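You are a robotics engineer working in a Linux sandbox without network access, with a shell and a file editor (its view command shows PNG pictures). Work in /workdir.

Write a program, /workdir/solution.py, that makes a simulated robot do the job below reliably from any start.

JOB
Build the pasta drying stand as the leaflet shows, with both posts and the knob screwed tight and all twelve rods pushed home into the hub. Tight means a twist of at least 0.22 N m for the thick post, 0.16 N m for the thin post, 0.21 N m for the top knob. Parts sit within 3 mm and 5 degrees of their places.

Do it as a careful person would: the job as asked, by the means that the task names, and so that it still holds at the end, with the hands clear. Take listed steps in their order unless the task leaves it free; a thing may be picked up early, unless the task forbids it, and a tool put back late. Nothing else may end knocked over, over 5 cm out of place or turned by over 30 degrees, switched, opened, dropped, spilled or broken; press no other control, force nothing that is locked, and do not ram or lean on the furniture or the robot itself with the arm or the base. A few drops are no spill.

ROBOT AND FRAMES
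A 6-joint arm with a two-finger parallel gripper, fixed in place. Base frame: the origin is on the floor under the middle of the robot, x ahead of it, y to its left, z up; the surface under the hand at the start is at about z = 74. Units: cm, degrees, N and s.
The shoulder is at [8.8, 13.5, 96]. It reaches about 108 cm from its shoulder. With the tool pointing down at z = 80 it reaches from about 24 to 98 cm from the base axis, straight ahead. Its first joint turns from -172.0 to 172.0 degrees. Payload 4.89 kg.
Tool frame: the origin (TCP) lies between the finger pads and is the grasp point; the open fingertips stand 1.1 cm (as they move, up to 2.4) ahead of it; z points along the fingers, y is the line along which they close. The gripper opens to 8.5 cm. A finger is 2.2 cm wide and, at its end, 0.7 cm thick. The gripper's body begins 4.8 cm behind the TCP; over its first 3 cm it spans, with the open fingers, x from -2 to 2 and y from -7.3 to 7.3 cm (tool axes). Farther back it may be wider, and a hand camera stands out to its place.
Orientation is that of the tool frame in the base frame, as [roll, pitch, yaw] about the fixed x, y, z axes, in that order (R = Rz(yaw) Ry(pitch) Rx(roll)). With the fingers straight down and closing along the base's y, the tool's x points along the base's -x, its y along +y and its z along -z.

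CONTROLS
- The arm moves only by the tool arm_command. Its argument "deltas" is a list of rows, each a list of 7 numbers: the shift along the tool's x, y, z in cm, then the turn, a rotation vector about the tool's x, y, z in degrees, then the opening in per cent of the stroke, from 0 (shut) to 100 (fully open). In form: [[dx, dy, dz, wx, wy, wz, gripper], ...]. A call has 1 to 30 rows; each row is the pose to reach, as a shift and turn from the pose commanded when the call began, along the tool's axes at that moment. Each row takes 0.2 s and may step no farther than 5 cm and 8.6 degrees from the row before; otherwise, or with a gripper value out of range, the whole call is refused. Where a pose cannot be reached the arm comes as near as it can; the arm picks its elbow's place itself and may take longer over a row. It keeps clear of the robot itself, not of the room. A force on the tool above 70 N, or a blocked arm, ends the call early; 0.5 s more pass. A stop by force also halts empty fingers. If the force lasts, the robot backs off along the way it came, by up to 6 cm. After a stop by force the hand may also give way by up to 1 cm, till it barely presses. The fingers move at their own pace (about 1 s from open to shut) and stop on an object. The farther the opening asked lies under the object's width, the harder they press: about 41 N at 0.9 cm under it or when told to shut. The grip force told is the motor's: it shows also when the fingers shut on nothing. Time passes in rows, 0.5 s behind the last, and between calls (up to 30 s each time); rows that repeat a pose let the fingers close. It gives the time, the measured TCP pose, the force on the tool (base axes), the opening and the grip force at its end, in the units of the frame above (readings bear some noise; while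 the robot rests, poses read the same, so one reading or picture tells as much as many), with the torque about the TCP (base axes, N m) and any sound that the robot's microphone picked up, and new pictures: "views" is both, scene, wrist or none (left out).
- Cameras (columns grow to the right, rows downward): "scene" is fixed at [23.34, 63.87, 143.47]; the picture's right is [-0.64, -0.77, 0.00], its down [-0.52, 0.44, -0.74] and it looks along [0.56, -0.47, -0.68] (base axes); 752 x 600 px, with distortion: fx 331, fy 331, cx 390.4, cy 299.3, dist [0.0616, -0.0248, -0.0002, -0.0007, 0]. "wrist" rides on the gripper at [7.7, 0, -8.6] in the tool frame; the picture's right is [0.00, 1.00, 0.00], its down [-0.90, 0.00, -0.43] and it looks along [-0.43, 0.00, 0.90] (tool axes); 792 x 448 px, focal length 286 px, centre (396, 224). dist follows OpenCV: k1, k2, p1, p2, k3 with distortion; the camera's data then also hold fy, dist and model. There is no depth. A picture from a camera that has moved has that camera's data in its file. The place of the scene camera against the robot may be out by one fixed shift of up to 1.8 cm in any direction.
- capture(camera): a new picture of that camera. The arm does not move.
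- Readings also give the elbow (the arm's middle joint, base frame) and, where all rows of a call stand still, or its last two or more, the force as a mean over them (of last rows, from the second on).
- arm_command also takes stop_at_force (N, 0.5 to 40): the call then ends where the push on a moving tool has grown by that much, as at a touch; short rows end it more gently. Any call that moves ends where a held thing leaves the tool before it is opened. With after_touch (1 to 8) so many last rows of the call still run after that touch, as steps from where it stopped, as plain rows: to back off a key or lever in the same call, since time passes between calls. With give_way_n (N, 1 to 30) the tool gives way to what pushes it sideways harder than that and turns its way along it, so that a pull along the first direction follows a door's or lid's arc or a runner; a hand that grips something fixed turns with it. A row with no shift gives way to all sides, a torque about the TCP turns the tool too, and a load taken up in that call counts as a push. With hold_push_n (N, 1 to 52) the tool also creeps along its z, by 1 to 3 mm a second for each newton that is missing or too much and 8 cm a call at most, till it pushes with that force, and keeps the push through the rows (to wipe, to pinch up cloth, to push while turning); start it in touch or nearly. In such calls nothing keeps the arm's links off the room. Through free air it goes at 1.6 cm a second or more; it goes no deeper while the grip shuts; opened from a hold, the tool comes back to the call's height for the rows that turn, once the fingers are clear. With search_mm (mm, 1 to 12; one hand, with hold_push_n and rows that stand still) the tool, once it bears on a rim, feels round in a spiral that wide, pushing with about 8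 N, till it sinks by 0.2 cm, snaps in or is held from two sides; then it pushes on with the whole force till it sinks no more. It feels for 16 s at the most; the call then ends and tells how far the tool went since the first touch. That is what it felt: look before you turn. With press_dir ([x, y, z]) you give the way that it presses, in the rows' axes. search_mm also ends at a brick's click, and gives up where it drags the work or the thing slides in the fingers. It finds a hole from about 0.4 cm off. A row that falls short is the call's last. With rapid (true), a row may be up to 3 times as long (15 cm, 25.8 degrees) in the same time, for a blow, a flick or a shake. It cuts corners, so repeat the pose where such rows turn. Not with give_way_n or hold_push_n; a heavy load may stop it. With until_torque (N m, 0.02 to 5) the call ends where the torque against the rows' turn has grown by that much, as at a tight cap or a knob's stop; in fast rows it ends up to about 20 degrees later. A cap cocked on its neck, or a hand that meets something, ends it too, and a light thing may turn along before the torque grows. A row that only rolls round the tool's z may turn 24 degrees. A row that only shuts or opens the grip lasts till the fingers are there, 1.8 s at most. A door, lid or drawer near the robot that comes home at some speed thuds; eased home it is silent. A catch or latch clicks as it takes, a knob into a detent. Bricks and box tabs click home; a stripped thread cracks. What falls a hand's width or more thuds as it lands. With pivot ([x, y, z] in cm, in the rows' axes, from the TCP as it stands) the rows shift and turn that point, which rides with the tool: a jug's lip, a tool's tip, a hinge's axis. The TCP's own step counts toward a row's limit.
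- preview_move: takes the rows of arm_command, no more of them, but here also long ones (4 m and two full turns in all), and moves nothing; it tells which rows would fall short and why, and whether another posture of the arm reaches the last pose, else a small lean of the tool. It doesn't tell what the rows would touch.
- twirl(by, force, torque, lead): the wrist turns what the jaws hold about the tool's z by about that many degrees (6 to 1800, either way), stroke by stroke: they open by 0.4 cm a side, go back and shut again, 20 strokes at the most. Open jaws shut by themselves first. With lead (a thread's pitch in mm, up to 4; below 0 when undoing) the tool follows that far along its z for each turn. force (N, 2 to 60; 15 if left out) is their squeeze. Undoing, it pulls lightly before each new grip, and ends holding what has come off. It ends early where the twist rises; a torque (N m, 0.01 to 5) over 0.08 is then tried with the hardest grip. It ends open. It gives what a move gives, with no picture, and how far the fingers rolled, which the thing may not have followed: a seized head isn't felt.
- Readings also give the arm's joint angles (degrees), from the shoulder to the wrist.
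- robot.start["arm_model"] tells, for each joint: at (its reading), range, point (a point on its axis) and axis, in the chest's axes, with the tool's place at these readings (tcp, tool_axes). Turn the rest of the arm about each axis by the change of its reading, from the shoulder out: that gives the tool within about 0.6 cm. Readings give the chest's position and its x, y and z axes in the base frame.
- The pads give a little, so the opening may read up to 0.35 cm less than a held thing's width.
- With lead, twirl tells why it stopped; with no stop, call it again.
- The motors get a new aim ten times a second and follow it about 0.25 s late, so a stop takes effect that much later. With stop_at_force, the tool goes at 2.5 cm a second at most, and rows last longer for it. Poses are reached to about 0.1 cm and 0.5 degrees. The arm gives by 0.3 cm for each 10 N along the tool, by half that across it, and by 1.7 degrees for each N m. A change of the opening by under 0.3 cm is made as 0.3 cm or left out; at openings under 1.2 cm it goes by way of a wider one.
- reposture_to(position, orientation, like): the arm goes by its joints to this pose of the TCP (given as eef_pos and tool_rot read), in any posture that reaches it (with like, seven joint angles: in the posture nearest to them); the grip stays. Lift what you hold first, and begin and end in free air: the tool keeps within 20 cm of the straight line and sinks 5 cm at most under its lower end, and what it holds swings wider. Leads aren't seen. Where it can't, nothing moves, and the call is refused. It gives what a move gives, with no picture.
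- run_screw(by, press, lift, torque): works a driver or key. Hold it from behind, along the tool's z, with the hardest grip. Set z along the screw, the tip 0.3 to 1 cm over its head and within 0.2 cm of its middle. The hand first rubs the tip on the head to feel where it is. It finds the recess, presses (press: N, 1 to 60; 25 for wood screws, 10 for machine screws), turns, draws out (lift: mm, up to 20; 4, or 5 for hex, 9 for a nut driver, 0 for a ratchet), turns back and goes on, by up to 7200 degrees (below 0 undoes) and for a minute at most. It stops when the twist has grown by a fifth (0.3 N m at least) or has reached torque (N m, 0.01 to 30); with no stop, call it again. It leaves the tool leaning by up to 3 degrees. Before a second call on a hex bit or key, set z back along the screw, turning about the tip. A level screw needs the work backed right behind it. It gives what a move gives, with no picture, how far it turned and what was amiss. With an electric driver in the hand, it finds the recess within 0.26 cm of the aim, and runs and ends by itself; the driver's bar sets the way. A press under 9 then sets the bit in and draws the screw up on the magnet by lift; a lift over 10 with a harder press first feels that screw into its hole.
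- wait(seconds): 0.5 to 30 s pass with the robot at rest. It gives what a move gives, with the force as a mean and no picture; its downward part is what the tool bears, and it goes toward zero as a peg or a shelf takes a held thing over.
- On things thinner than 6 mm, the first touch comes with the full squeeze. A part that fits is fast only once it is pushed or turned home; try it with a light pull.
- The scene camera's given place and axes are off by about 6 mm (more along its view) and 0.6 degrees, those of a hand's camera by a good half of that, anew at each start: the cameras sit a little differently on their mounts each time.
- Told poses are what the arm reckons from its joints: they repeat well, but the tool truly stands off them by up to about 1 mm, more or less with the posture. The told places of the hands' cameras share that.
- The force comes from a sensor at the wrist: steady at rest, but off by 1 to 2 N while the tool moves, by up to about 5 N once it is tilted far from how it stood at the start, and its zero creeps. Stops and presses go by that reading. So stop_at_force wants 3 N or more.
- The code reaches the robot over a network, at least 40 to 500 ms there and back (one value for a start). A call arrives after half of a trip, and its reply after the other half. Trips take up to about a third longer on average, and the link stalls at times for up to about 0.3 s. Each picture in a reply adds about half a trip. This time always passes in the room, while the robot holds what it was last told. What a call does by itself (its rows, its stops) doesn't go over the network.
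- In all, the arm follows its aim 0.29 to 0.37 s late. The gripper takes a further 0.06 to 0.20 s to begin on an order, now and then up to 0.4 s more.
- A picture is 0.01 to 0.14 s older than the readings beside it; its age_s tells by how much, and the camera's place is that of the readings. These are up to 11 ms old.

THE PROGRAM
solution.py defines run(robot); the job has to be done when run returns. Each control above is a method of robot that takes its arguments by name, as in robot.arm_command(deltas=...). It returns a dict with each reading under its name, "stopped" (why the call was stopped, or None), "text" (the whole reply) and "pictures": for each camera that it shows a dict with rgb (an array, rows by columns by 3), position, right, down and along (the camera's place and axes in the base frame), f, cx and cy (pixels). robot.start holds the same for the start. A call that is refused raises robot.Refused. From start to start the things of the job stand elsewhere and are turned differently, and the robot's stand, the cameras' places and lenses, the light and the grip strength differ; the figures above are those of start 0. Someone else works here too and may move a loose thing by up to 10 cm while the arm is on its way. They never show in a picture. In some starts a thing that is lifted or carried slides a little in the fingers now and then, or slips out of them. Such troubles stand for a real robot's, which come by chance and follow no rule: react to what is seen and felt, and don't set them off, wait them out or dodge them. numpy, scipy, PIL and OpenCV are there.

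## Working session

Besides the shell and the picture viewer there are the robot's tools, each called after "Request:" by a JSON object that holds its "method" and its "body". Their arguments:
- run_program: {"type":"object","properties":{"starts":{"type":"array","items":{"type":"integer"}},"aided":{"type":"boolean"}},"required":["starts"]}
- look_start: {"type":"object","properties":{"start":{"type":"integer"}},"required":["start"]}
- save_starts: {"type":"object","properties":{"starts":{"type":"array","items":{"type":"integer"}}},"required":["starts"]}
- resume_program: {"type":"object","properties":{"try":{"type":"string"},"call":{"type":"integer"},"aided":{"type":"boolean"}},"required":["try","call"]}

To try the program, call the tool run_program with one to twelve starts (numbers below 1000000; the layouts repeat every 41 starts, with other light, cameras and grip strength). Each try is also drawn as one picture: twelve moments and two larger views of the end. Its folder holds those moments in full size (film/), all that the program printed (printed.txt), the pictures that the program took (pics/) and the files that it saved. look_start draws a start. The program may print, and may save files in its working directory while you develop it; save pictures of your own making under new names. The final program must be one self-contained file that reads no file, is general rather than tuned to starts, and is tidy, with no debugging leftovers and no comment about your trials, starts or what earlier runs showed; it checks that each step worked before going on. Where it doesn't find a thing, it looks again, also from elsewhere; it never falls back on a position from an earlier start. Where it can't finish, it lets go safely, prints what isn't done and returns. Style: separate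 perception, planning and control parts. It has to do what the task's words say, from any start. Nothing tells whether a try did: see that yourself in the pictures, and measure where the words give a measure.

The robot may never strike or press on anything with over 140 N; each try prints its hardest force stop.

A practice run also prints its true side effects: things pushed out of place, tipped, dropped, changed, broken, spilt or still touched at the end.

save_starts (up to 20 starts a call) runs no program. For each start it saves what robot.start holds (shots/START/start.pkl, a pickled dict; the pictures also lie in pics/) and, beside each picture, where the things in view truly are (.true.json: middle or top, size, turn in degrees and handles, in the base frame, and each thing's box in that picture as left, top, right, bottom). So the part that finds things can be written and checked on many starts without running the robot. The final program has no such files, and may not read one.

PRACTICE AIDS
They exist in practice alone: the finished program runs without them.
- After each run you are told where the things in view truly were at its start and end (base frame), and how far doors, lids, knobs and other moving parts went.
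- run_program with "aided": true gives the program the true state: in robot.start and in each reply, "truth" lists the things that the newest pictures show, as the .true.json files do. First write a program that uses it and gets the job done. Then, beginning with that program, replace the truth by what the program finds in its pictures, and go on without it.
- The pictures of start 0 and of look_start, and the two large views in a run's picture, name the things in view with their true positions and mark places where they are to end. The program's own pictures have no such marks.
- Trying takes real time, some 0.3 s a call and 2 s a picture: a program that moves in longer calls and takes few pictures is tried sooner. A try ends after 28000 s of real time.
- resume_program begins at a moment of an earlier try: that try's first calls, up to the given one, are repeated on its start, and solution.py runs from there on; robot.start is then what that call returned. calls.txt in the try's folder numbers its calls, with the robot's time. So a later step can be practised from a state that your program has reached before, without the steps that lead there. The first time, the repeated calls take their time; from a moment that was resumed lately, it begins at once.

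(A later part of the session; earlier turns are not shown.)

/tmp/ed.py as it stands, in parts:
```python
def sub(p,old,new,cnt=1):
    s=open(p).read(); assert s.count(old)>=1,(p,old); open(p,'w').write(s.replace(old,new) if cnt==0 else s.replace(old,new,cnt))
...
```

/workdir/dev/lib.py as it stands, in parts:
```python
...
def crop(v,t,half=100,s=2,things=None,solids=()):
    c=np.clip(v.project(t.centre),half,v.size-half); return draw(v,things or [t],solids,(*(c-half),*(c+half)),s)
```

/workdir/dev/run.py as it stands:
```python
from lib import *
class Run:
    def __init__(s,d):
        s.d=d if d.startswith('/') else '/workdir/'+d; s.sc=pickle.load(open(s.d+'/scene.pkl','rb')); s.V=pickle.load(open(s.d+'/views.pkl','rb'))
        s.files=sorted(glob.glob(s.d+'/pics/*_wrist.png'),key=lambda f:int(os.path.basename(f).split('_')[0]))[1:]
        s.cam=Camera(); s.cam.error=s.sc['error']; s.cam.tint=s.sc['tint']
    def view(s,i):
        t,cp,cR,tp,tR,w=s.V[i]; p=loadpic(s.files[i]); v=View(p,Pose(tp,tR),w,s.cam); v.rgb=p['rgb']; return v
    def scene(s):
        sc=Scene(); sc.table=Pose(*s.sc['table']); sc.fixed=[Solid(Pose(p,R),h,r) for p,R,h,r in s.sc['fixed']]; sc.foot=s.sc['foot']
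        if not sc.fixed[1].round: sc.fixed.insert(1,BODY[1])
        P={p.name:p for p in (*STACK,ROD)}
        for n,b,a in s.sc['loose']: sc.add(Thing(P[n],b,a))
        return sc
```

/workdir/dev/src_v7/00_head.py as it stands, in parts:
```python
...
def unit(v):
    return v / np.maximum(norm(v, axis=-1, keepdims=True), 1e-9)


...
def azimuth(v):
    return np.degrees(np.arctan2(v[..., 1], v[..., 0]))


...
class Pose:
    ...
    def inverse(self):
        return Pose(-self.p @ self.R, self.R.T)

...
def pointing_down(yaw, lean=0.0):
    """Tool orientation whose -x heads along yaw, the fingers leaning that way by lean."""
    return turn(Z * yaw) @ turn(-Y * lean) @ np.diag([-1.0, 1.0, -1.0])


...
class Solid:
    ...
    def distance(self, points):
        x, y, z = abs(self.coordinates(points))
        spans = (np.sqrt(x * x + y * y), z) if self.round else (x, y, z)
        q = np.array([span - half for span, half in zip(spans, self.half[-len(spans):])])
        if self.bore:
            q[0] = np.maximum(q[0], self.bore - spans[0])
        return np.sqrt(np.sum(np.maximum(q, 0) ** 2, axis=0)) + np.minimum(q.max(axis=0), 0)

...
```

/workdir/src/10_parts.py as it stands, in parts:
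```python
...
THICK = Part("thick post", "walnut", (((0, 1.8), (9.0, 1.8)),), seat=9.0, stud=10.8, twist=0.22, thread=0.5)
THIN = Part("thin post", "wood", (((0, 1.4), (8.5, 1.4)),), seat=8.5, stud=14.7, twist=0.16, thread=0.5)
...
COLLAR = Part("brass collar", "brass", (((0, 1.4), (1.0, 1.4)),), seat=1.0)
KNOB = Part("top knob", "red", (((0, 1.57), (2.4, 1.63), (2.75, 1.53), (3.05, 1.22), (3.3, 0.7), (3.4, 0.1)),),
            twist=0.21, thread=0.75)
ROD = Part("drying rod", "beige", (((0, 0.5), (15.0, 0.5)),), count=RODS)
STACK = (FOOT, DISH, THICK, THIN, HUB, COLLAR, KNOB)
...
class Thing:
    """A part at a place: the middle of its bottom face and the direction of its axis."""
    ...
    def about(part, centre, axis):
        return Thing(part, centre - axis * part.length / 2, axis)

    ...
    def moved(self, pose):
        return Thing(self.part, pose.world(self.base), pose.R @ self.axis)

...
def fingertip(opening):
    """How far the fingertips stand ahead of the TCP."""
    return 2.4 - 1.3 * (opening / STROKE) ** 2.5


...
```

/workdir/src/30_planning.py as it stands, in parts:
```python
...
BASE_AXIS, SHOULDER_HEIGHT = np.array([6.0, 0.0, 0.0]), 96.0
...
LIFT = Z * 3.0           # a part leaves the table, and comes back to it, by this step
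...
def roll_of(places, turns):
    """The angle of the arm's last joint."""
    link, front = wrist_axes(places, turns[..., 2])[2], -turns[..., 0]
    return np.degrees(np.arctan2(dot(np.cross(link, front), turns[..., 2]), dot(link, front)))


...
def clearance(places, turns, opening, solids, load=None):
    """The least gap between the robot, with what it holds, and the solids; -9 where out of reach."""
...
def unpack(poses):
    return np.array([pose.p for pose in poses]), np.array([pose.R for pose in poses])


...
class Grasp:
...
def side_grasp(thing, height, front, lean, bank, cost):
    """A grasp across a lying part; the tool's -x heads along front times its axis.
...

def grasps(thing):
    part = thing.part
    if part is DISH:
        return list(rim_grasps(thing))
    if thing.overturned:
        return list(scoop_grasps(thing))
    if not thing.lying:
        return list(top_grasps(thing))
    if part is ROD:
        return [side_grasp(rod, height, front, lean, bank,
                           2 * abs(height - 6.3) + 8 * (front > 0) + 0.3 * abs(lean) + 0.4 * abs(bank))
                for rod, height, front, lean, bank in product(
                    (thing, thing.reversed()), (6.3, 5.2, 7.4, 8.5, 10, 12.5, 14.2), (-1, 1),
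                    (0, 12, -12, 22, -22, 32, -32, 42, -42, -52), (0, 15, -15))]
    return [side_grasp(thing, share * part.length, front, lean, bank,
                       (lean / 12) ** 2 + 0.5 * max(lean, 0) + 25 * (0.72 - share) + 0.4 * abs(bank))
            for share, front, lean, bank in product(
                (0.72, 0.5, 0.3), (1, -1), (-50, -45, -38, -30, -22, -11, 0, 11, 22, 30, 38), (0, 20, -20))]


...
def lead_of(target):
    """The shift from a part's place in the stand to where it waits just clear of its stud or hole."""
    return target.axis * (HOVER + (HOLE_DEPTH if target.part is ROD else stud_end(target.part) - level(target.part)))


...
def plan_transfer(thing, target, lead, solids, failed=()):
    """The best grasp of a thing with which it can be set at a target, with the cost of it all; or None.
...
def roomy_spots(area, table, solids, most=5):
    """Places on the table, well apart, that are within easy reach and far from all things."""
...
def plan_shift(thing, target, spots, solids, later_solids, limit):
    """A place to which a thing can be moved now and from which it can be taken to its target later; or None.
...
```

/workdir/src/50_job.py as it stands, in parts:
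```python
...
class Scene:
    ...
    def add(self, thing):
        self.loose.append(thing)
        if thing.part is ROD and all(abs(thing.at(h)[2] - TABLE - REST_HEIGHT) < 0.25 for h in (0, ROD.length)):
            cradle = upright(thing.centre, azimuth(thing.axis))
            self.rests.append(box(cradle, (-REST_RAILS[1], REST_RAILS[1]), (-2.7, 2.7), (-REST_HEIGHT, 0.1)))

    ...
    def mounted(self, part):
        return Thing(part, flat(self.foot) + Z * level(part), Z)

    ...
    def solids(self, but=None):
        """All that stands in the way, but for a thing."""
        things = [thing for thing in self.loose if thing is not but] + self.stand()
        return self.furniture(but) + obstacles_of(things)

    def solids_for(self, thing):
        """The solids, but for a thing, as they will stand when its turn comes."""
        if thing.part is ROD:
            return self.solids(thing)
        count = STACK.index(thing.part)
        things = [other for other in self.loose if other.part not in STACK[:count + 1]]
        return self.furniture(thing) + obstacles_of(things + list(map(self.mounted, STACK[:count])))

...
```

Request:
{"method": "run_program", "body": {"starts": [2,4,7,11,13,19,22,28]}}

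```text
start 2: the program ran to its end; ended at 880 s after 421 calls; force stops 0; side effects: ps knob on the floor; picture: runs/046_start2/film.png
truly, at the start (base frame, cm): marble foot middle [62.5, -16.2, 76.2], turned -57.0 degrees; flour dish middle [102.1, -8.3, 75.2], turned -69.0 degrees; rod hub middle [44.2, -63.4, 75.8], turned -81.0 degrees; brass collar middle [56.9, -45.8, 74.5], turned 18.0 degrees; drying rod middle [81.6, 15.5, 76.1], turned -20.0 degrees; drying rod middle [80.5, 12.5, 76.1], turned -20.0 degrees; drying rod middle [79.4, 9.5, 76.1], turned -20.0 degrees; drying rod middle [78.3, 6.5, 76.1], turned -20.0 degrees; drying rod middle [77.2, 3.5, 76.1], turned -20.0 degrees; drying rod middle [76.1, 0.5, 76.1], turned -20.0 degrees; drying rod middle [35.6, -42.2, 76.1], turned -74.0 degrees; drying rod middle [32.5, -43.1, 76.1], turned -74.0 degrees; drying rod middle [29.5, -43.9, 76.1], turned -74.0 degrees; drying rod middle [26.4, -44.8, 76.1], turned -74.0 degrees; drying rod middle [23.3, -45.7, 76.1], turned -74.0 degrees; drying rod middle [20.3, -46.6, 76.1], turned -74.0 degrees
truly, at the end (base frame, cm): marble foot middle [62.5, -16.1, 76.2], turned -57.0 degrees; flour dish middle [62.4, -16.1, 77.4], turned -97.0 degrees; rod hub middle [62.5, -16.1, 95.9], turned -63.0 degrees; brass collar middle [62.4, -16.0, 98.2], turned -152.0 degrees; drying rod middle [81.6, 15.5, 76.1], turned -20.0 degrees; drying rod middle [80.5, 12.5, 76.1], turned -20.0 degrees; drying rod middle [79.4, 9.5, 76.1], turned -20.0 degrees; drying rod middle [78.3, 6.5, 76.1], turned -20.0 degrees; drying rod middle [77.2, 3.5, 76.1], turned -20.0 degrees; drying rod middle [76.1, 0.5, 76.1], turned -20.0 degrees;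 drying rod middle [35.6, -42.2, 76.1], turned -74.0 degrees; drying rod middle [32.5, -43.1, 76.1], turned -74.0 degrees; drying rod middle [29.5, -43.9, 76.1], turned -74.0 degrees; drying rod middle [26.4, -44.8, 76.1], turned -74.0 degrees; drying rod middle [23.3, -45.7, 76.1], turned -74.0 degrees; drying rod middle [20.3, -46.6, 76.1], turned -74.0 degrees
Trying again: practice put back of the flour dish.
Trying again: practice put back of the thick post.
The thick post is tight at 0.42 N m.
Trying again: practice put back of the thin post.
The thin post is tight at 0.28 N m.
Trying again: a move was stopped: stopped in row 3: the held thing left the tool; the commanded pose is now the measured one.
Trying again: the rod hub is not between the fingers.
Trying again: practice put back of the rod hub.
Trying again: practice drop of the brass collar.
Trying again: practice drop of the brass collar.
Trying again: practice drop of the top knob.
Not finished (the top knob was not found). Left to do: top knob not on, 12 rods not home.

start 4: the program ran to its end; ended at 822 s after 398 calls; force stops 0; side effects: none; picture: runs/046_start4/film.png
truly, at the start (base frame, cm): marble foot middle [63.4, -42.9, 76.2], turned -74.0 degrees; flour dish middle [92.9, -23.6, 75.2], turned -135.0 degrees; rod hub middle [41.8, -69.3, 75.8], turned -75.0 degrees; brass collar middle [104.4, -16.4, 74.5], turned -53.0 degrees; drying rod middle [83.5, -7.5, 76.1], turned -52.0 degrees; drying rod middle [80.9, -9.5, 76.1], turned -52.0 degrees; drying rod middle [78.4, -11.5, 76.1], turned -52.0 degrees; drying rod middle [75.9, -13.4, 76.1], turned -52.0 degrees; drying rod middle [73.4, -15.4, 76.1], turned -52.0 degrees; drying rod middle [70.8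, -17.4, 76.1], turned -52.0 degrees; drying rod middle [41.9, -48.1, 76.1], turned -55.0 degrees; drying rod middle [39.3, -49.9, 76.1], turned -55.0 degrees; drying rod middle [36.7, -51.8, 76.1], turned -55.0 degrees; drying rod middle [34.1, -53.6, 76.1], turned -55.0 degrees; drying rod middle [31.5, -55.5, 76.1], turned -55.0 degrees; drying rod middle [28.9, -57.3, 76.1], turned -55.0 degrees
truly, at the end (base frame, cm): marble foot middle [63.4, -42.9, 76.2], turned -74.0 degrees; flour dish middle [63.4, -43.0, 77.4], turned -162.0 degrees; rod hub middle [63.4, -42.8, 95.9], turned -55.0 degrees; brass collar middle [63.4, -43.0, 98.2], turned 176.0 degrees; drying rod middle [83.5, -7.5, 76.1], turned -52.0 degrees; drying rod middle [80.9, -9.5, 76.1], turned -52.0 degrees; drying rod middle [78.4, -11.5, 76.1], turned -52.0 degrees; drying rod middle [75.9, -13.4, 76.1], turned -52.0 degrees; drying rod middle [73.4, -15.4, 76.1], turned -52.0 degrees; drying rod middle [70.8, -17.4, 76.1], turned -52.0 degrees; drying rod middle [41.9, -48.1, 76.1], turned -55.0 degrees; drying rod middle [39.3, -49.9, 76.1], turned -55.0 degrees; drying rod middle [36.7, -51.8, 76.1], turned -55.0 degrees; drying rod middle [34.1, -53.6, 76.1], turned -55.0 degrees; drying rod middle [31.5, -55.5, 76.1], turned -55.0 degrees; drying rod middle [28.9, -57.3, 76.1], turned -55.0 degrees
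Trying again: practice put back of the flour dish.
Trying again: practice put back of the thick post.
The thick post is tight at 0.34 N m.
Trying again: practice put back of the thin post.
The thin post is tight at 0.29 N m.
Trying again: practice put back of the rod hub.
Trying again: practice drop of the brass collar.
Trying again: practice drop of the brass collar.
Trying again: practice drop of the top knob.
The top knob is tight at 0.33 N m.
Not finished (practice ends). Left to do: 12 rods not home.

start 7: the program ran to its end; ended at 828 s after 401 calls; force stops 0; side effects: none; picture: runs/046_start7/film.png
truly, at the start (base frame, cm): marble foot middle [52.9, -30.5, 76.2], turned 97.0 degrees; flour dish middle [95.6, -19.5, 75.2], turned 114.0 degrees; rod hub middle [53.1, -80.7, 75.8], turned 91.0 degrees; brass collar middle [71.0, -38.9, 74.5], turned -54.0 degrees; drying rod middle [84.2, -3.5, 76.1], turned -80.0 degrees; drying rod middle [81.1, -4.1, 76.1], turned -80.0 degrees; drying rod middle [77.9, -4.7, 76.1], turned -80.0 degrees; drying rod middle [74.8, -5.2, 76.1], turned -80.0 degrees; drying rod middle [71.6, -5.8, 76.1], turned -80.0 degrees; drying rod middle [68.5, -6.3, 76.1], turned -80.0 degrees; drying rod middle [33.3, -45.3, 76.1], turned -23.0 degrees; drying rod middle [32.1, -48.2, 76.1], turned -23.0 degrees; drying rod middle [30.8, -51.2, 76.1], turned -23.0 degrees; drying rod middle [29.6, -54.1, 76.1], turned -23.0 degrees; drying rod middle [28.3, -57.1, 76.1], turned -23.0 degrees; drying rod middle [27.1, -60.0, 76.1], turned -23.0 degrees
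truly, at the end (base frame, cm): marble foot middle [52.9, -30.4, 76.2], turned 96.0 degrees; flour dish middle [52.9, -30.5, 77.4], turned 74.0 degrees; rod hub middle [52.9, -30.5, 95.9], turned 110.0 degrees; brass collar middle [52.9, -30.4, 98.2], turned -84.0 degrees; drying rod middle [84.2, -3.5, 76.1], turned -80.0 degrees; drying rod middle [81.1, -4.1, 76.1], turned -80.0 degrees; drying rod middle [77.9, -4.7, 76.1], turned -80.0 degrees; drying rod middle [74.8, -5.2, 76.1], turned -80.0 degrees; drying rod middle [71.6, -5.8, 76.1], turned -80.0 degrees; drying rod middle [68.5, -6.3, 76.1], turned -80.0 degrees; drying rod middle [33.3, -45.3, 76.1], turned -23.0 degrees; drying rod middle [32.1, -48.2, 76.1], turned -23.0 degrees; drying rod middle [27.8, -50.0, 76.0], turned -23.0 degrees; drying rod middle [29.6, -54.1, 76.1], turned -23.0 degrees; drying rod middle [28.3, -57.1, 76.1], turned -23.0 degrees; drying rod middle [27.1, -60.0, 76.1], turned -23.0 degrees
Trying again: practice put back of the flour dish.
Trying again: practice put back of the thick post.
The thick post is tight at 0.30 N m.
Trying again: practice put back of the thin post.
The thin post is tight at 0.22 N m.
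Trying again: practice put back of the rod hub.
Trying again: practice drop of the brass collar.
Trying again: practice drop of the top knob.
Trying again: practice drop of the top knob.
The top knob is tight at 0.43 N m.
Not finished (practice ends). Left to do: 12 rods not home.

start 11: the program ran to its end; ended at 862 s after 406 calls; force stops 0; side effects: none; picture: runs/046_start11/film.png
truly, at the start (base frame, cm): marble foot middle [53.6, -43.2, 76.2], turned -115.0 degrees; flour dish middle [100.4, -34.7, 75.2], turned 68.0 degrees; rod hub middle [34.1, -78.0, 75.8], turned -90.0 degrees; brass collar middle [67.0, -24.3, 74.5], turned -57.0 degrees; drying rod middle [86.6, -3.8, 76.1], turned -27.0 degrees; drying rod middle [85.1, -6.7, 76.1], turned -27.0 degrees; drying rod middle [83.7, -9.5, 76.1], turned -27.0 degrees; drying rod middle [82.2, -12.4, 76.1], turned -27.0 degrees; drying rod middle [80.8, -15.3, 76.1], turned -27.0 degrees; drying rod middle [79.3, -18.1, 76.1], turned -27.0 degrees; drying rod middle [33.6, -49.8, 76.1], turned -56.0 degrees; drying rod middle [31.0, -51.6, 76.1], turned -56.0 degrees; drying rod middle [28.3, -53.4, 76.1], turned -56.0 degrees; drying rod middle [25.7, -55.2, 76.1], turned -56.0 degrees; drying rod middle [23.0, -57.0, 76.1], turned -56.0 degrees; drying rod middle [20.4, -58.8, 76.1], turned -56.0 degrees
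truly, at the end (base frame, cm): marble foot middle [53.5, -43.2, 76.2], turned -115.0 degrees; flour dish middle [53.4, -43.2, 77.4], turned 40.0 degrees; rod hub middle [53.6, -43.3, 95.9], turned -82.0 degrees; brass collar middle [56.3, -46.3, 77.9], turned -97.0 degrees; drying rod middle [86.6, -3.8, 76.1], turned -27.0 degrees; drying rod middle [85.1, -6.7, 76.1], turned -27.0 degrees; drying rod middle [83.7, -9.5, 76.1], turned -27.0 degrees; drying rod middle [82.2, -12.4, 76.1], turned -27.0 degrees; drying rod middle [80.8, -15.3, 76.1], turned -27.0 degrees; drying rod middle [79.3, -18.1, 76.1], turned -27.0 degrees; drying rod middle [33.6, -49.8, 76.1], turned -56.0 degrees; drying rod middle [31.0, -51.6, 76.1], turned -56.0 degrees; drying rod middle [28.3, -53.4, 76.1], turned -56.0 degrees; drying rod middle [25.7, -55.2, 76.1], turned -56.0 degrees; drying rod middle [23.0, -57.0, 76.1], turned -56.0 degrees; drying rod middle [20.4, -58.8, 76.1], turned -56.0 degrees
Trying again: practice put back of the flour dish.
Trying again: practice put back of the thick post.
The thick post is tight at 0.51 N m.
Trying again: a move was stopped: stopped in row 3: the held thing left the tool; the commanded pose is now the measured one.
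Trying again: practice put back of the thin post.
Trying again: a move was stopped: stopped in row 3: the held thing left the tool; the commanded pose is now the measured one.
The thin post is tight at 0.28 N m.
Trying again: practice put back of the rod hub.
Trying again: a move was stopped: stopped in row 3: the held thing left the tool; the commanded pose is now the measured one.
Trying again: practice drop of the brass collar.
Trying again: practice drop of the brass collar.
Not finished (the brass collar was not found). Left to do: brass collar not on, top knob not on, 12 rods not home.

start 13: the program ran to its end; ended at 727 s after 325 calls; force stops 0; side effects: none; picture: runs/046_start13/film.png
truly, at the start (base frame, cm): marble foot middle [55.6, -23.2, 76.2], turned 151.0 degrees; flour dish middle [81.2, -38.9, 75.2], turned 43.0 degrees; rod hub middle [23.8, -74.6, 75.8], turned -35.0 degrees; brass collar middle [53.4, -43.9, 74.5], turned -156.0 degrees; drying rod middle [86.8, -4.3, 76.1], turned -69.0 degrees; drying rod middle [83.8, -5.4, 76.1], turned -69.0 degrees; drying rod middle [80.8, -6.6, 76.1], turned -69.0 degrees; drying rod middle [77.8, -7.7, 76.1], turned -69.0 degrees; drying rod middle [74.8, -8.8, 76.1], turned -69.0 degrees; drying rod middle [71.8, -10.0, 76.1], turned -69.0 degrees; drying rod middle [42.0, -48.6, 76.1], turned -38.0 degrees; drying rod middle [40.1, -51.1, 76.1], turned -38.0 degrees; drying rod middle [38.1, -53.6, 76.1], turned -38.0 degrees; drying rod middle [36.1, -56.1, 76.1], turned -38.0 degrees; drying rod middle [34.1, -58.6, 76.1], turned -38.0 degrees; drying rod middle [32.1, -61.1, 76.1], turned -38.0 degrees
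truly, at the end (base frame, cm): marble foot middle [55.6, -23.2, 76.2], turned 151.0 degrees; flour dish middle [55.6, -23.3, 77.4], turned 38.0 degrees; rod hub middle [55.6, -23.1, 95.9], turned 16.0 degrees; brass collar middle [55.6, -23.3, 98.2], turned 161.0 degrees; drying rod middle [86.8, -4.3, 76.1], turned -69.0 degrees; drying rod middle [83.8, -5.4, 76.1], turned -69.0 degrees; drying rod middle [80.8, -6.6, 76.1], turned -69.0 degrees; drying rod middle [77.8, -7.7, 76.1], turned -69.0 degrees; drying rod middle [74.8, -8.8, 76.1], turned -69.0 degrees; drying rod middle [71.8, -10.0, 76.1], turned -69.0 degrees; drying rod middle [42.0, -48.6, 76.1], turned -38.0 degrees; drying rod middle [40.1, -51.1, 76.1], turned -38.0 degrees; drying rod middle [38.1, -53.6, 76.1], turned -38.0 degrees; drying rod middle [36.1, -56.1, 76.1], turned -38.0 degrees; drying rod middle [34.1, -58.6, 76.1], turned -38.0 degrees; drying rod middle [32.1, -61.1, 76.1], turned -38.0 degrees
Trying again: practice put back of the flour dish.
Trying again: practice put back of the thick post.
The thick post is tight at 0.30 N m.
Trying again: practice put back of the thin post.
The thin post is tight at 0.23 N m.
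Trying again: practice put back of the rod hub.
Trying again: practice drop of the brass collar.
Trying again: practice drop of the brass collar.
Trying again: practice drop of the top knob.
Not finished (the top knob is out of reach). Left to do: top knob not on, 12 rods not home.

start 19: the program ran to its end; ended at 1064 s after 514 calls; force stops 0; side effects: none; picture: runs/046_start19/film.png
truly, at the start (base frame, cm): marble foot middle [57.2, -25.8, 76.2], turned 47.0 degrees; flour dish middle [91.7, -18.6, 75.2], turned -124.0 degrees; rod hub middle [43.9, -70.0, 75.8], turned -113.0 degrees; brass collar middle [79.5, -43.9, 74.5], turned -91.0 degrees; drying rod middle [75.9, 4.6, 76.1], turned -27.0 degrees; drying rod middle [74.5, 1.8, 76.1], turned -27.0 degrees; drying rod middle [73.0, -1.1, 76.1], turned -27.0 degrees; drying rod middle [71.5, -3.9, 76.1], turned -27.0 degrees; drying rod middle [70.0, -6.8, 76.1], turned -27.0 degrees; drying rod middle [68.6, -9.6, 76.1], turned -27.0 degrees; drying rod middle [34.4, -41.9, 76.1], turned -32.0 degrees; drying rod middle [32.7, -44.6, 76.1], turned -32.0 degrees; drying rod middle [31.0, -47.3, 76.1], turned -32.0 degrees; drying rod middle [29.3, -50.1, 76.1], turned -32.0 degrees; drying rod middle [27.6, -52.8, 76.1], turned -32.0 degrees; drying rod middle [25.9, -55.5, 76.1], turned -32.0 degrees
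truly, at the end (base frame, cm): marble foot middle [57.2, -25.8, 76.2], turned 47.0 degrees; flour dish middle [57.2, -25.9, 77.4], turned -136.0 degrees; rod hub middle [57.1, -25.8, 95.9], turned -82.0 degrees; brass collar middle [57.2, -25.8, 98.2], turned 169.0 degrees; drying rod middle [75.9, 4.6, 76.1], turned -27.0 degrees; drying rod middle [74.5, 1.8, 76.1], turned -27.0 degrees; drying rod middle [73.0, -1.1, 76.1], turned -27.0 degrees; drying rod middle [71.5, -3.9, 76.1], turned -27.0 degrees; drying rod middle [70.0, -6.8, 76.1], turned -27.0 degrees; drying rod middle [68.6, -9.6, 76.1], turned -27.0 degrees; drying rod middle [34.4, -41.9, 76.1], turned -32.0 degrees; drying rod middle [32.7, -44.6, 76.1], turned -32.0 degrees; drying rod middle [31.0, -47.3, 76.1], turned -32.0 degrees; drying rod middle [29.3, -50.1, 76.1], turned -32.0 degrees; drying rod middle [27.6, -52.8, 76.1], turned -32.0 degrees; drying rod middle [25.9, -55.5, 76.1], turned -32.0 degrees
Trying again: practice put back of the flour dish.
Trying again: practice put back of the thick post.
The thick post is tight at 0.38 N m.
Trying again: practice put back of the thin post.
The thin post is tight at 0.31 N m.
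Trying again: practice put back of the rod hub.
Trying again: practice drop of the brass collar.
Trying again: practice drop of the brass collar.
Trying again: practice drop of the top knob.
Trying again: a move was stopped: stopped in row 3: the held thing left the tool; the commanded pose is now the measured one.
Trying again: practice drop of the top knob.
The top knob is tight at 0.33 N m.
Not finished (practice ends). Left to do: 12 rods not home.

start 22: the program ran to its end; ended at 811 s after 366 calls; force stops 0; side effects: none; picture: runs/046_start22/film.png
truly, at the start (base frame, cm): marble foot middle [72.7, -25.9, 76.2], turned 38.0 degrees; flour dish middle [99.6, -10.5, 75.2], turned -108.0 degrees; rod hub middle [47.6, -64.6, 75.8], turned 43.0 degrees; brass collar middle [88.5, -33.8, 74.5], turned -17.0 degrees; drying rod middle [86.5, 6.4, 76.1], turned -49.0 degrees; drying rod middle [84.1, 4.3, 76.1], turned -49.0 degrees; drying rod middle [81.7, 2.2, 76.1], turned -49.0 degrees; drying rod middle [79.2, 0.1, 76.1], turned -49.0 degrees; drying rod middle [76.8, -2.0, 76.1], turned -49.0 degrees; drying rod middle [74.4, -4.1, 76.1], turned -49.0 degrees; drying rod middle [43.6, -37.1, 76.1], turned -35.0 degrees; drying rod middle [41.7, -39.7, 76.1], turned -35.0 degrees; drying rod middle [39.9, -42.3, 76.1], turned -35.0 degrees; drying rod middle [38.0, -44.9, 76.1], turned -35.0 degrees; drying rod middle [36.2, -47.5, 76.1], turned -35.0 degrees; drying rod middle [34.3, -50.1, 76.1], turned -35.0 degrees
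truly, at the end (base frame, cm): marble foot middle [72.7, -25.9, 76.2], turned 38.0 degrees; flour dish middle [72.7, -25.8, 77.4], turned -119.0 degrees; rod hub middle [72.7, -25.9, 95.9], turned 72.0 degrees; brass collar middle [72.7, -25.9, 98.2], turned -16.0 degrees; drying rod middle [86.5, 6.4, 76.1], turned -49.0 degrees; drying rod middle [84.1, 4.3, 76.1], turned -49.0 degrees; drying rod middle [81.7, 2.2, 76.1], turned -49.0 degrees; drying rod middle [79.2, 0.1, 76.1], turned -49.0 degrees; drying rod middle [76.8, -2.0, 76.1], turned -49.0 degrees; drying rod middle [74.4, -4.1, 76.1], turned -49.0 degrees; drying rod middle [43.6, -37.1, 76.1], turned -35.0 degrees; drying rod middle [41.7, -39.7, 76.1], turned -35.0 degrees; drying rod middle [39.9, -42.3, 76.1], turned -35.0 degrees; drying rod middle [38.0, -44.9, 76.1], turned -35.0 degrees; drying rod middle [36.2, -47.5, 76.1], turned -35.0 degrees; drying rod middle [34.3, -50.1, 76.1], turned -35.0 degrees
Trying again: a move was stopped: stopped in row 4: the held thing left the tool; the commanded pose is now the measured one.
Trying again: practice put back of the flour dish.
Trying again: practice put back of the thick post.
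The thick post is tight at 0.34 N m.
Trying again: practice put back of the thin post.
The thin post is tight at 0.28 N m.
Trying again: practice put back of the rod hub.
Trying again: practice drop of the brass collar.
Trying again: practice drop of the top knob.
Trying again: a move was stopped: stopped in row 2: the held thing left the tool; the commanded pose is now the measured one.
The top knob is tight at 0.31 N m.
Not finished (practice ends). Left to do: 12 rods not home.

start 28: the program ran to its end; ended at 651 s after 311 calls; force stops 0; side effects: none; picture: runs/046_start28/film.png
truly, at the start (base frame, cm): marble foot middle [73.1, -40.2, 76.2], turned -75.0 degrees; flour dish middle [98.0, -16.3, 75.2], turned -128.0 degrees; rod hub middle [50.8, -68.7, 75.8], turned 43.0 degrees; brass collar middle [109.8, -9.2, 74.5], turned 67.0 degrees; drying rod middle [83.7, -2.6, 76.1], turned -47.0 degrees; drying rod middle [81.4, -4.8, 76.1], turned -47.0 degrees; drying rod middle [79.1, -7.0, 76.1], turned -47.0 degrees; drying rod middle [76.8, -9.2, 76.1], turned -47.0 degrees; drying rod middle [74.4, -11.4, 76.1], turned -47.0 degrees; drying rod middle [72.1, -13.6, 76.1], turned -47.0 degrees; drying rod middle [49.2, -47.2, 76.1], turned -67.0 degrees; drying rod middle [46.3, -48.5, 76.1], turned -67.0 degrees; drying rod middle [43.3, -49.7, 76.1], turned -67.0 degrees; drying rod middle [40.3, -50.9, 76.1], turned -67.0 degrees; drying rod middle [37.4, -52.2, 76.1], turned -67.0 degrees; drying rod middle [34.4, -53.4, 76.1], turned -67.0 degrees
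truly, at the end (base frame, cm): marble foot middle [73.1, -40.2, 76.2], turned -76.0 degrees; flour dish middle [73.0, -40.2, 77.4], turned -152.0 degrees; rod hub middle [73.1, -40.2, 95.9], turned 68.0 degrees; brass collar middle [73.1, -40.1, 98.2], turned 14.0 degrees; drying rod middle [83.7, -2.6, 76.1], turned -47.0 degrees; drying rod middle [81.4, -4.8, 76.1], turned -47.0 degrees; drying rod middle [79.1, -7.0, 76.1], turned -47.0 degrees; drying rod middle [76.8, -9.2, 76.1], turned -47.0 degrees; drying rod middle [74.4, -11.4, 76.1], turned -47.0 degrees; drying rod middle [72.1, -13.6, 76.1], turned -47.0 degrees; drying rod middle [49.2, -47.2, 76.1], turned -67.0 degrees; drying rod middle [46.3, -48.5, 76.1], turned -67.0 degrees; drying rod middle [43.3, -49.7, 76.1], turned -67.0 degrees; drying rod middle [40.3, -50.9, 76.1], turned -67.0 degrees; drying rod middle [37.4, -52.2, 76.1], turned -67.0 degrees; drying rod middle [34.4, -53.4, 76.1], turned -67.0 degrees
Trying again: practice put back of the flour dish.
Trying again: practice put back of the thick post.
The thick post is tight at 0.34 N m.
Trying again: practice put back of the thin post.
The thin post is tight at 0.30 N m.
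Trying again: practice put back of the rod hub.
Trying again: practice drop of the brass collar.
Trying again: practice drop of the top knob.
Not finished (the top knob is out of reach). Left to do: top knob not on, 12 rods not home.
```

```bash
cd /workdir; for s in 13 28 11; do grep "##" runs/046_start$s/log.txt | tail -2;  done; cd dev; cat > t14.py <<'E'
from run import *
rows=[]
for st,part in ((13,KNOB),(28,KNOB),(11,COLLAR)):
    r=Run('runs/046_start%d'%st); sc=r.scene(); n=len(r.V)
    L=[l for l in open(r.d+'/log.txt') if l.startswith('## found')]
    if st==11: k=Thing.about(COLLAR,np.array([56.3,-46.3,77.9]),X); ids=range(n-4,n)
    else:
        w=L[-1].split(); k=Thing.about(part,sc.foot+eval(w[4]),unit(np.array(eval(w[5])))); ids=range(n-4,n)
    print(st,sc.foot,azimuth(sc.foot-BASE_AXIS),[round(float(s.distance(k.centre)),1) for s in sc.fixed])
    rows.append(np.hstack([crop(r.view(i),k,65,3) for i in ids]))
cv2.imwrite('/tmp/a.png',np.vstack(rows))
E
python3 t14.py
```

```text
## drop top knob [11.08,1.21,25.02] [0.01,-0.,1.]
## found top knob [46.55,-2.54,1.63] [0.24,0.97,0.] cpu 5
## drop top knob [6.02,6.88,28.08] [0.01,-0.01,1.]
## found top knob [35.95,26.48,1.63] [0.52,0.86,0.] cpu 4
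## found brass collar [4.75,15.22,1.4] [-0.9,0.43,-0.] cpu 2
## drop brass collar [2.37,7.48,24.46] [-0.81,0.19,0.56]
13 [ 55.63 -23.21  74.  ] -25.064069035438592 [86.6, 109.2, 26.9, 20.3, 26.6]
28 [ 73.09 -40.26  74.  ] -30.966868773984537 [91.0, 115.5, 35.5, 19.6, 32.4]
11 [ 53.55 -43.21  74.  ] -42.26353332535078 [55.4, 69.7, 45.6, 21.9, 36.4]
```

View /tmp/a.png

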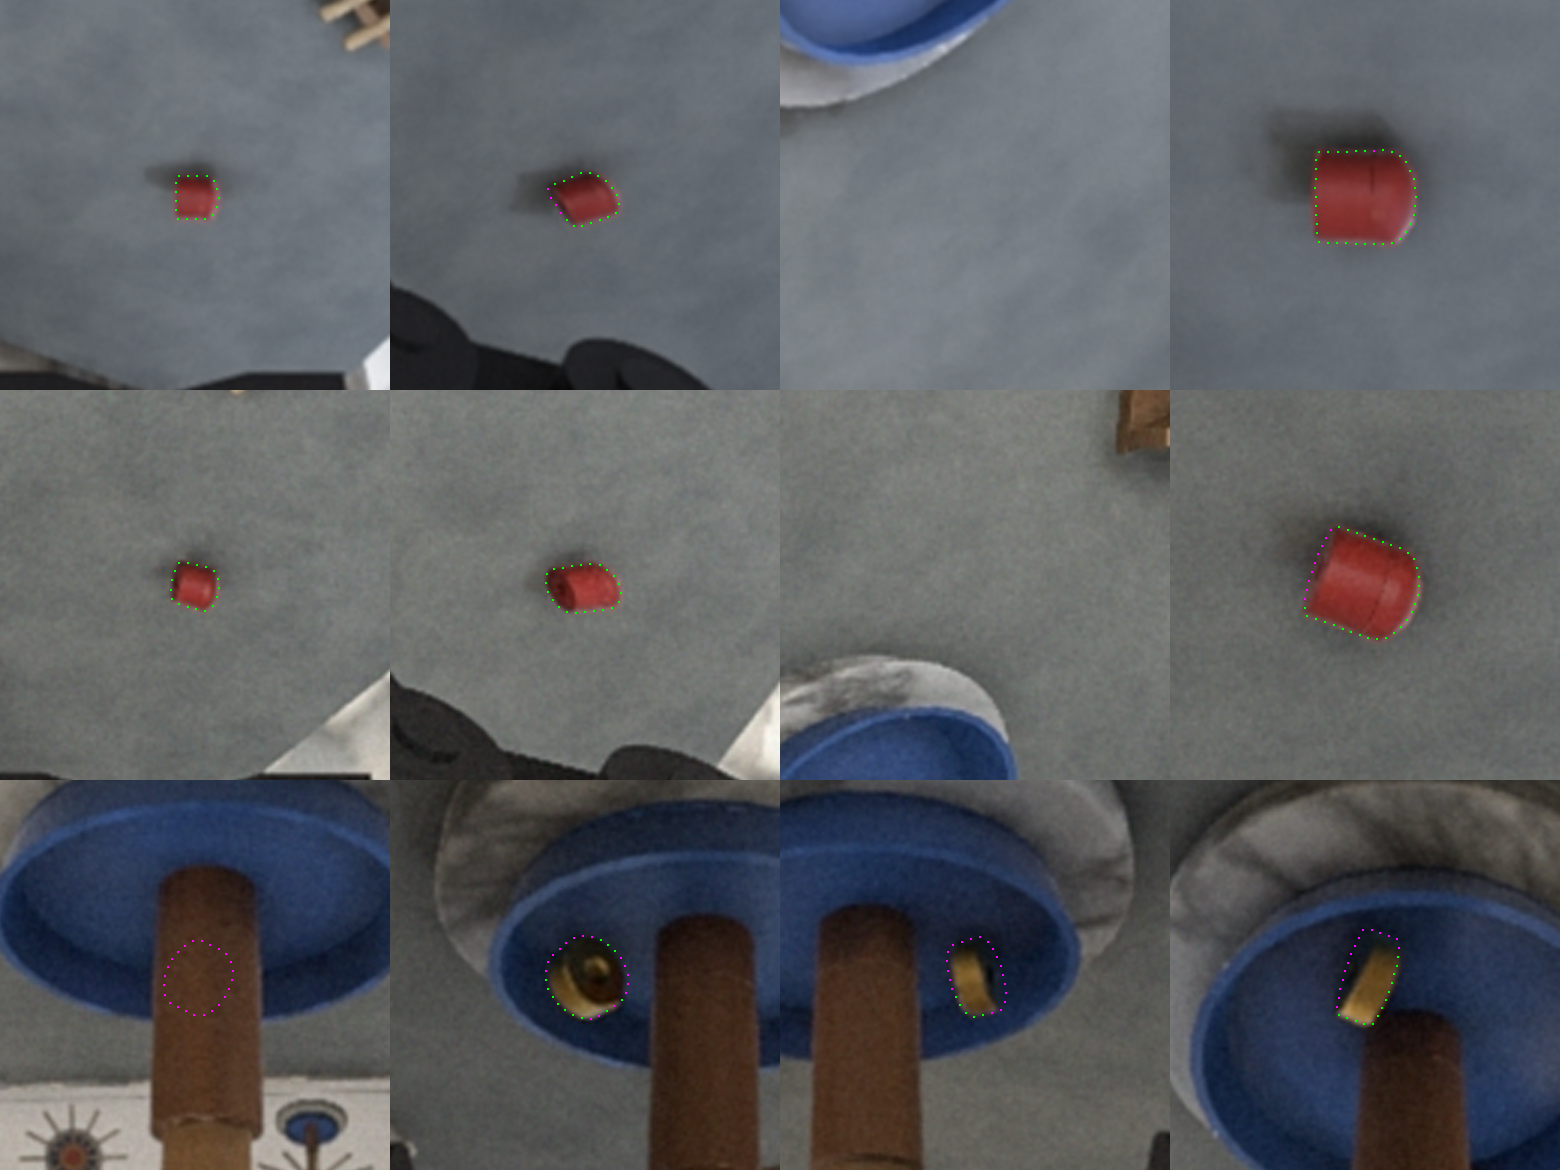

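```bash
cd /workdir; PYTHONPATH=dev python3 - <<'E'
from ed import *
sub('src/30_planning.py','''def grasps(thing):
''','''def end_grasps(thing):
    """Grasps of a short, lying part by its two ends. They serve to bring it within easier reach."""
    width = thing.part.length
    for front, lean in product((1, -1), range(-50, 51, 10)):
        R = pointing_down(azimuth(np.cross(Z, front * thing.axis)), lean)
        past = min(1.0, (thing.part.radius - 0.15 - 1.12 * abs(R[2, 0])) / -R[2, 2])
        pose = Pose(thing.centre - R[:, 2] * (fingertip(width) - past), R)
        yield Grasp(thing, pose, thing.moved(pose.inverse()), width + 1.8, width, 30 + 0.3 * abs(lean))


def grasps(thing):
''')
sub('src/30_planning.py','''    return [side_grasp(thing, share * part.length, front, lean, bank,
                       (lean / 12) ** 2 + 0.5 * max(lean, 0) + 25 * (0.72 - share) + 0.4 * abs(bank))
            for share, front, lean, bank in product(
                (0.72, 0.5, 0.3), (1, -1), (-50, -45, -38, -30, -22, -11, 0, 11, 22, 30, 38), (0, 20, -20))]
''','''    sides = [side_grasp(thing, share * part.length, front, lean, bank,
                        (lean / 12) ** 2 + 0.5 * max(lean, 0) + 25 * (0.72 - share) + 0.4 * abs(bank))
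             for share, front, lean, bank in product(
                 (0.72, 0.5, 0.3), (1, -1), (-50, -45, -38, -30, -22, -11, 0, 11, 22, 30, 38), (0, 20, -20))]
    return sides + (list(end_grasps(thing)) if part in (COLLAR, KNOB) else [])
''')
E
cd dev; cat > t14.py <<'E'
from run import *
for st,part in ((13,KNOB),(28,KNOB)):
    r=Run('runs/046_start%d'%st); sc=r.scene(); n=len(r.V)
    sc.built=list(STACK[:-1]); sc.tight={THICK,THIN}; sc.loose=[t for t in sc.loose if t.part is ROD]
    L=[l for l in open(r.d+'/log.txt') if l.startswith('## found')]
    w=L[-1].split(); k=Thing.about(part,sc.foot+eval(w[4]),unit(np.array(eval(w[5])))); sc.add(k); tg=sc.mounted(KNOB)
    print(st,plan_transfer(k,tg,lead_of(tg),sc.solids(k)))
    t0=time.time(); p=plan_shift(k,tg,sc.roomy_spots(k),sc.solids(k),sc.solids_for(k),np.inf); print(p and (p.centre,p.axis),time.time()-t0)
    if p: g=plan_transfer(k,p,LIFT,sc.solids(k)); print(g.cost,g.pose.R[:,2],g.width)
E
python3 t14.py
```

```text
13 None
None 11.249831199645996
28 None
(array([ 24.46, -64.78,  75.63]), array([1., 0., 0.])) 13.762304306030273
42.293820509175106 [ 0.55 -0.33 -0.77] 3.4
```

```bash
cd /workdir/dev; cat > t14.py <<'E'
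from run import *
for st,part in ((13,KNOB),):
    r=Run('runs/046_start%d'%st); sc=r.scene(); n=len(r.V)
    sc.built=list(STACK[:-1]); sc.tight={THICK,THIN}; sc.loose=[t for t in sc.loose if t.part is ROD]
    L=[l for l in open(r.d+'/log.txt') if l.startswith('## found')]
    w=L[-1].split(); k=Thing.about(part,sc.foot+eval(w[4]),unit(np.array(eval(w[5])))); sc.add(k); tg=sc.mounted(KNOB)
    G=list(end_grasps(k)); P,T=unpack([g.pose for g in G])
    for i,s in enumerate(sc.solids(k)):
        c=clearance(P,T,5.2,[s])
        if (c[c>-5]<0.1).any(): print(i,s.pose.p,c.round(1))
    print(clearance(P,T,5.2,sc.solids(k)).round(1)); print(clearance(P,T,5.2,[]).round(1)); print(roll_of(P,T).round(0))
E
python3 t14.py
```

```text
0 [ 6.  0. 50.] [-9.  -9.  -9.   5.4 -9.  -9.  -9.  -9.  -9.  -9.  -9.  -9.  -9.  -9.  -9.  -9.  -9.  -9.   5.4  5.1  5.1 -1. ]
1 [-11. -15.  90.] [-9. -9. -9.  9. -9. -9. -9. -9. -9. -9. -9. -9. -9. -9. -9. -9. -9. -9.  9.  9.  9. -1.]
2 [112.74 -88.91 112.  ] [-9. -9. -9.  9. -9. -9. -9. -9. -9. -9. -9. -9. -9. -9. -9. -9. -9. -9.  9.  9.  9. -1.]
3 [ 83.37 -63.98  86.28] [-9. -9. -9.  9. -9. -9. -9. -9. -9. -9. -9. -9. -9. -9. -9. -9. -9. -9.  9.  9.  9. -1.]
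4 [ 89.48 -69.48  87.25] [-9. -9. -9.  9. -9. -9. -9. -9. -9. -9. -9. -9. -9. -9. -9. -9. -9. -9.  9.  9.  9. -1.]
5 [ 42.01 -48.47  75.09] [-9. -9. -9.  9. -9. -9. -9. -9. -9. -9. -9. -9. -9. -9. -9. -9. -9. -9.  9.  9.  9. -1.]
6 [71.85 -9.86 75.11] [-9.  -9.  -9.   9.  -9.  -9.  -9.  -9.  -9.  -9.  -9.  -9.  -9.  -9.  -9.  -9.  -9.  -9.   9.   9.   6.7 -1. ]
7 [74.85 -8.76 75.12] [-9.  -9.  -9.   9.  -9.  -9.  -9.  -9.  -9.  -9.  -9.  -9.  -9.  -9.  -9.  -9.  -9.  -9.   9.   9.   6.7 -1. ]
8 [ 32.09 -61.03  75.09] [-9. -9. -9.  9. -9. -9. -9. -9. -9. -9. -9. -9. -9. -9. -9. -9. -9. -9.  9.  9.  9. -1.]
9 [77.88 -7.68 75.12] [-9.  -9.  -9.   9.  -9.  -9.  -9.  -9.  -9.  -9.  -9.  -9.  -9.  -9.  -9.  -9.  -9.  -9.   9.   9.   6.7 -1. ]
10 [ 36.07 -56.01  75.08] [-9. -9. -9.  9. -9. -9. -9. -9. -9. -9. -9. -9. -9. -9. -9. -9. -9. -9.  9.  9.  9. -1.]
11 [ 38.07 -53.51  75.09] [-9. -9. -9.  9. -9. -9. -9. -9. -9. -9. -9. -9. -9. -9. -9. -9. -9. -9.  9.  9.  9. -1.]
12 [83.86 -5.4  75.12] [-9.  -9.  -9.   9.  -9.  -9.  -9.  -9.  -9.  -9.  -9.  -9.  -9.  -9.  -9.  -9.  -9.  -9.   9.   9.   8.8 -1. ]
13 [ 40.03 -50.99  75.09] [-9. -9. -9.  9. -9. -9. -9. -9. -9. -9. -9. -9. -9. -9. -9. -9. -9. -9.  9.  9.  9. -1.]
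14 [ 34.09 -58.54  75.1 ] [-9. -9. -9.  9. -9. -9. -9. -9. -9. -9. -9. -9. -9. -9. -9. -9. -9. -9.  9.  9.  9. -1.]
15 [86.84 -4.24 75.11] [-9. -9. -9.  9. -9. -9. -9. -9. -9. -9. -9. -9. -9. -9. -9. -9. -9. -9.  9.  9.  9. -1.]
16 [80.86 -6.53 75.12] [-9.  -9.  -9.   9.  -9.  -9.  -9.  -9.  -9.  -9.  -9.  -9.  -9.  -9.  -9.  -9.  -9.  -9.   9.   9.   7.4 -1. ]
17 [ 42.01 -48.47  76.09] [-9. -9. -9.  9. -9. -9. -9. -9. -9. -9. -9. -9. -9. -9. -9. -9. -9. -9.  9.  9.  9. -1.]
18 [71.85 -9.86 76.11] [-9.  -9.  -9.   9.  -9.  -9.  -9.  -9.  -9.  -9.  -9.  -9.  -9.  -9.  -9.  -9.  -9.  -9.   9.   9.   6.1 -1. ]
19 [74.85 -8.76 76.12] [-9.  -9.  -9.   9.  -9.  -9.  -9.  -9.  -9.  -9.  -9.  -9.  -9.  -9.  -9.  -9.  -9.  -9.   9.   9.   5.8 -1. ]
20 [ 32.09 -61.03  76.09] [-9. -9. -9.  9. -9. -9. -9. -9. -9. -9. -9. -9. -9. -9. -9. -9. -9. -9.  9.  9.  9. -1.]
21 [77.88 -7.68 76.12] [-9.  -9.  -9.   9.  -9.  -9.  -9.  -9.  -9.  -9.  -9.  -9.  -9.  -9.  -9.  -9.  -9.  -9.   9.   9.   6.4 -1. ]
22 [ 36.07 -56.01  76.08] [-9. -9. -9.  9. -9. -9. -9. -9. -9. -9. -9. -9. -9. -9. -9. -9. -9. -9.  9.  9.  9. -1.]
23 [ 38.07 -53.51  76.09] [-9. -9. -9.  9. -9. -9. -9. -9. -9. -9. -9. -9. -9. -9. -9. -9. -9. -9.  9.  9.  9. -1.]
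24 [83.86 -5.4  76.12] [-9. -9. -9.  9. -9. -9. -9. -9. -9. -9. -9. -9. -9. -9. -9. -9. -9. -9.  9.  9.  9. -1.]
25 [ 40.03 -50.99  76.09] [-9. -9. -9.  9. -9. -9. -9. -9. -9. -9. -9. -9. -9. -9. -9. -9. -9. -9.  9.  9.  9. -1.]
26 [ 34.09 -58.54  76.1 ] [-9. -9. -9.  9. -9. -9. -9. -9. -9. -9. -9. -9. -9. -9. -9. -9. -9. -9.  9.  9.  9. -1.]
27 [86.84 -4.24 76.11] [-9.  -9.  -9.   9.  -9.  -9.  -9.  -9.  -9.  -9.  -9.  -9.  -9.  -9.  -9.  -9.  -9.  -9.   9.   9.   7.5 -1. ]
28 [80.86 -6.53 76.12] [-9.  -9.  -9.   9.  -9.  -9.  -9.  -9.  -9.  -9.  -9.  -9.  -9.  -9.  -9.  -9.  -9.  -9.   9.   9.   7.7 -1. ]
29 [ 55.63 -23.21  75.1 ] [-9. -9. -9.  9. -9. -9. -9. -9. -9. -9. -9. -9. -9. -9. -9. -9. -9. -9.  9.  9.  9. -1.]
30 [ 55.63 -23.21  77.3 ] [-9. -9. -9.  9. -9. -9. -9. -9. -9. -9. -9. -9. -9. -9. -9. -9. -9. -9.  9.  9.  9. -1.]
31 [ 55.63 -23.21  77.4 ] [-9. -9. -9.  9. -9. -9. -9. -9. -9. -9. -9. -9. -9. -9. -9. -9. -9. -9.  9.  9.  8. -1.]
32 [ 55.63 -23.21  81.1 ] [-9.  -9.  -9.   7.8 -9.  -9.  -9.  -9.  -9.  -9.  -9.  -9.  -9.  -9.  -9.  -9.  -9.  -9.   7.8  7.6  4.9 -1. ]
33 [ 55.63 -23.21  86.5 ] [-9.  -9.  -9.   6.4 -9.  -9.  -9.  -9.  -9.  -9.  -9.  -9.  -9.  -9.  -9.  -9.  -9.  -9.   6.4  6.4  4.1 -1. ]
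34 [ 55.63 -23.21  89.85] [-9.  -9.  -9.  -0.4 -9.  -9.  -9.  -9.  -9.  -9.  -9.  -9.  -9.  -9.  -9.  -9.  -9.  -9.  -0.4 -0.  -2.2 -1. ]
35 [ 55.63 -23.21  97.2 ] [-9.  -9.  -9.  -5.4 -9.  -9.  -9.  -9.  -9.  -9.  -9.  -9.  -9.  -9.  -9.  -9.  -9.  -9.  -5.4 -5.2 -5.8 -1. ]
36 [ 55.63 -23.21  95.3 ] [-9.  -9.  -9.  -3.4 -9.  -9.  -9.  -9.  -9.  -9.  -9.  -9.  -9.  -9.  -9.  -9.  -9.  -9.  -3.4 -3.7 -5.5 -1. ]
37 [ 55.63 -23.21  97.1 ] [-9.  -9.  -9.  -4.1 -9.  -9.  -9.  -9.  -9.  -9.  -9.  -9.  -9.  -9.  -9.  -9.  -9.  -9.  -4.1 -3.7 -5.1 -1. ]
38 [ 55.63 -23.21  98.2 ] [-9.  -9.  -9.  -4.8 -9.  -9.  -9.  -9.  -9.  -9.  -9.  -9.  -9.  -9.  -9.  -9.  -9.  -9.  -4.8 -4.3 -6.1 -1. ]
[-9.  -9.  -9.  -5.4 -9.  -9.  -9.  -9.  -9.  -9.  -9.  -9.  -9.  -9.  -9.  -9.  -9.  -9.  -5.4 -5.2 -6.1 -1. ]
[-9. -9. -9.  9. -9. -9. -9. -9. -9. -9. -9. -9. -9. -9. -9. -9. -9. -9.  9.  9.  9. -1.]
[173. 172. 171. 171. 171. 171. 172. 172. 173. 174. 175.  -5.  -6.  -7.  -8.  -8.  -9.  -9.  -9.  -9.  -8.  -7.]
```

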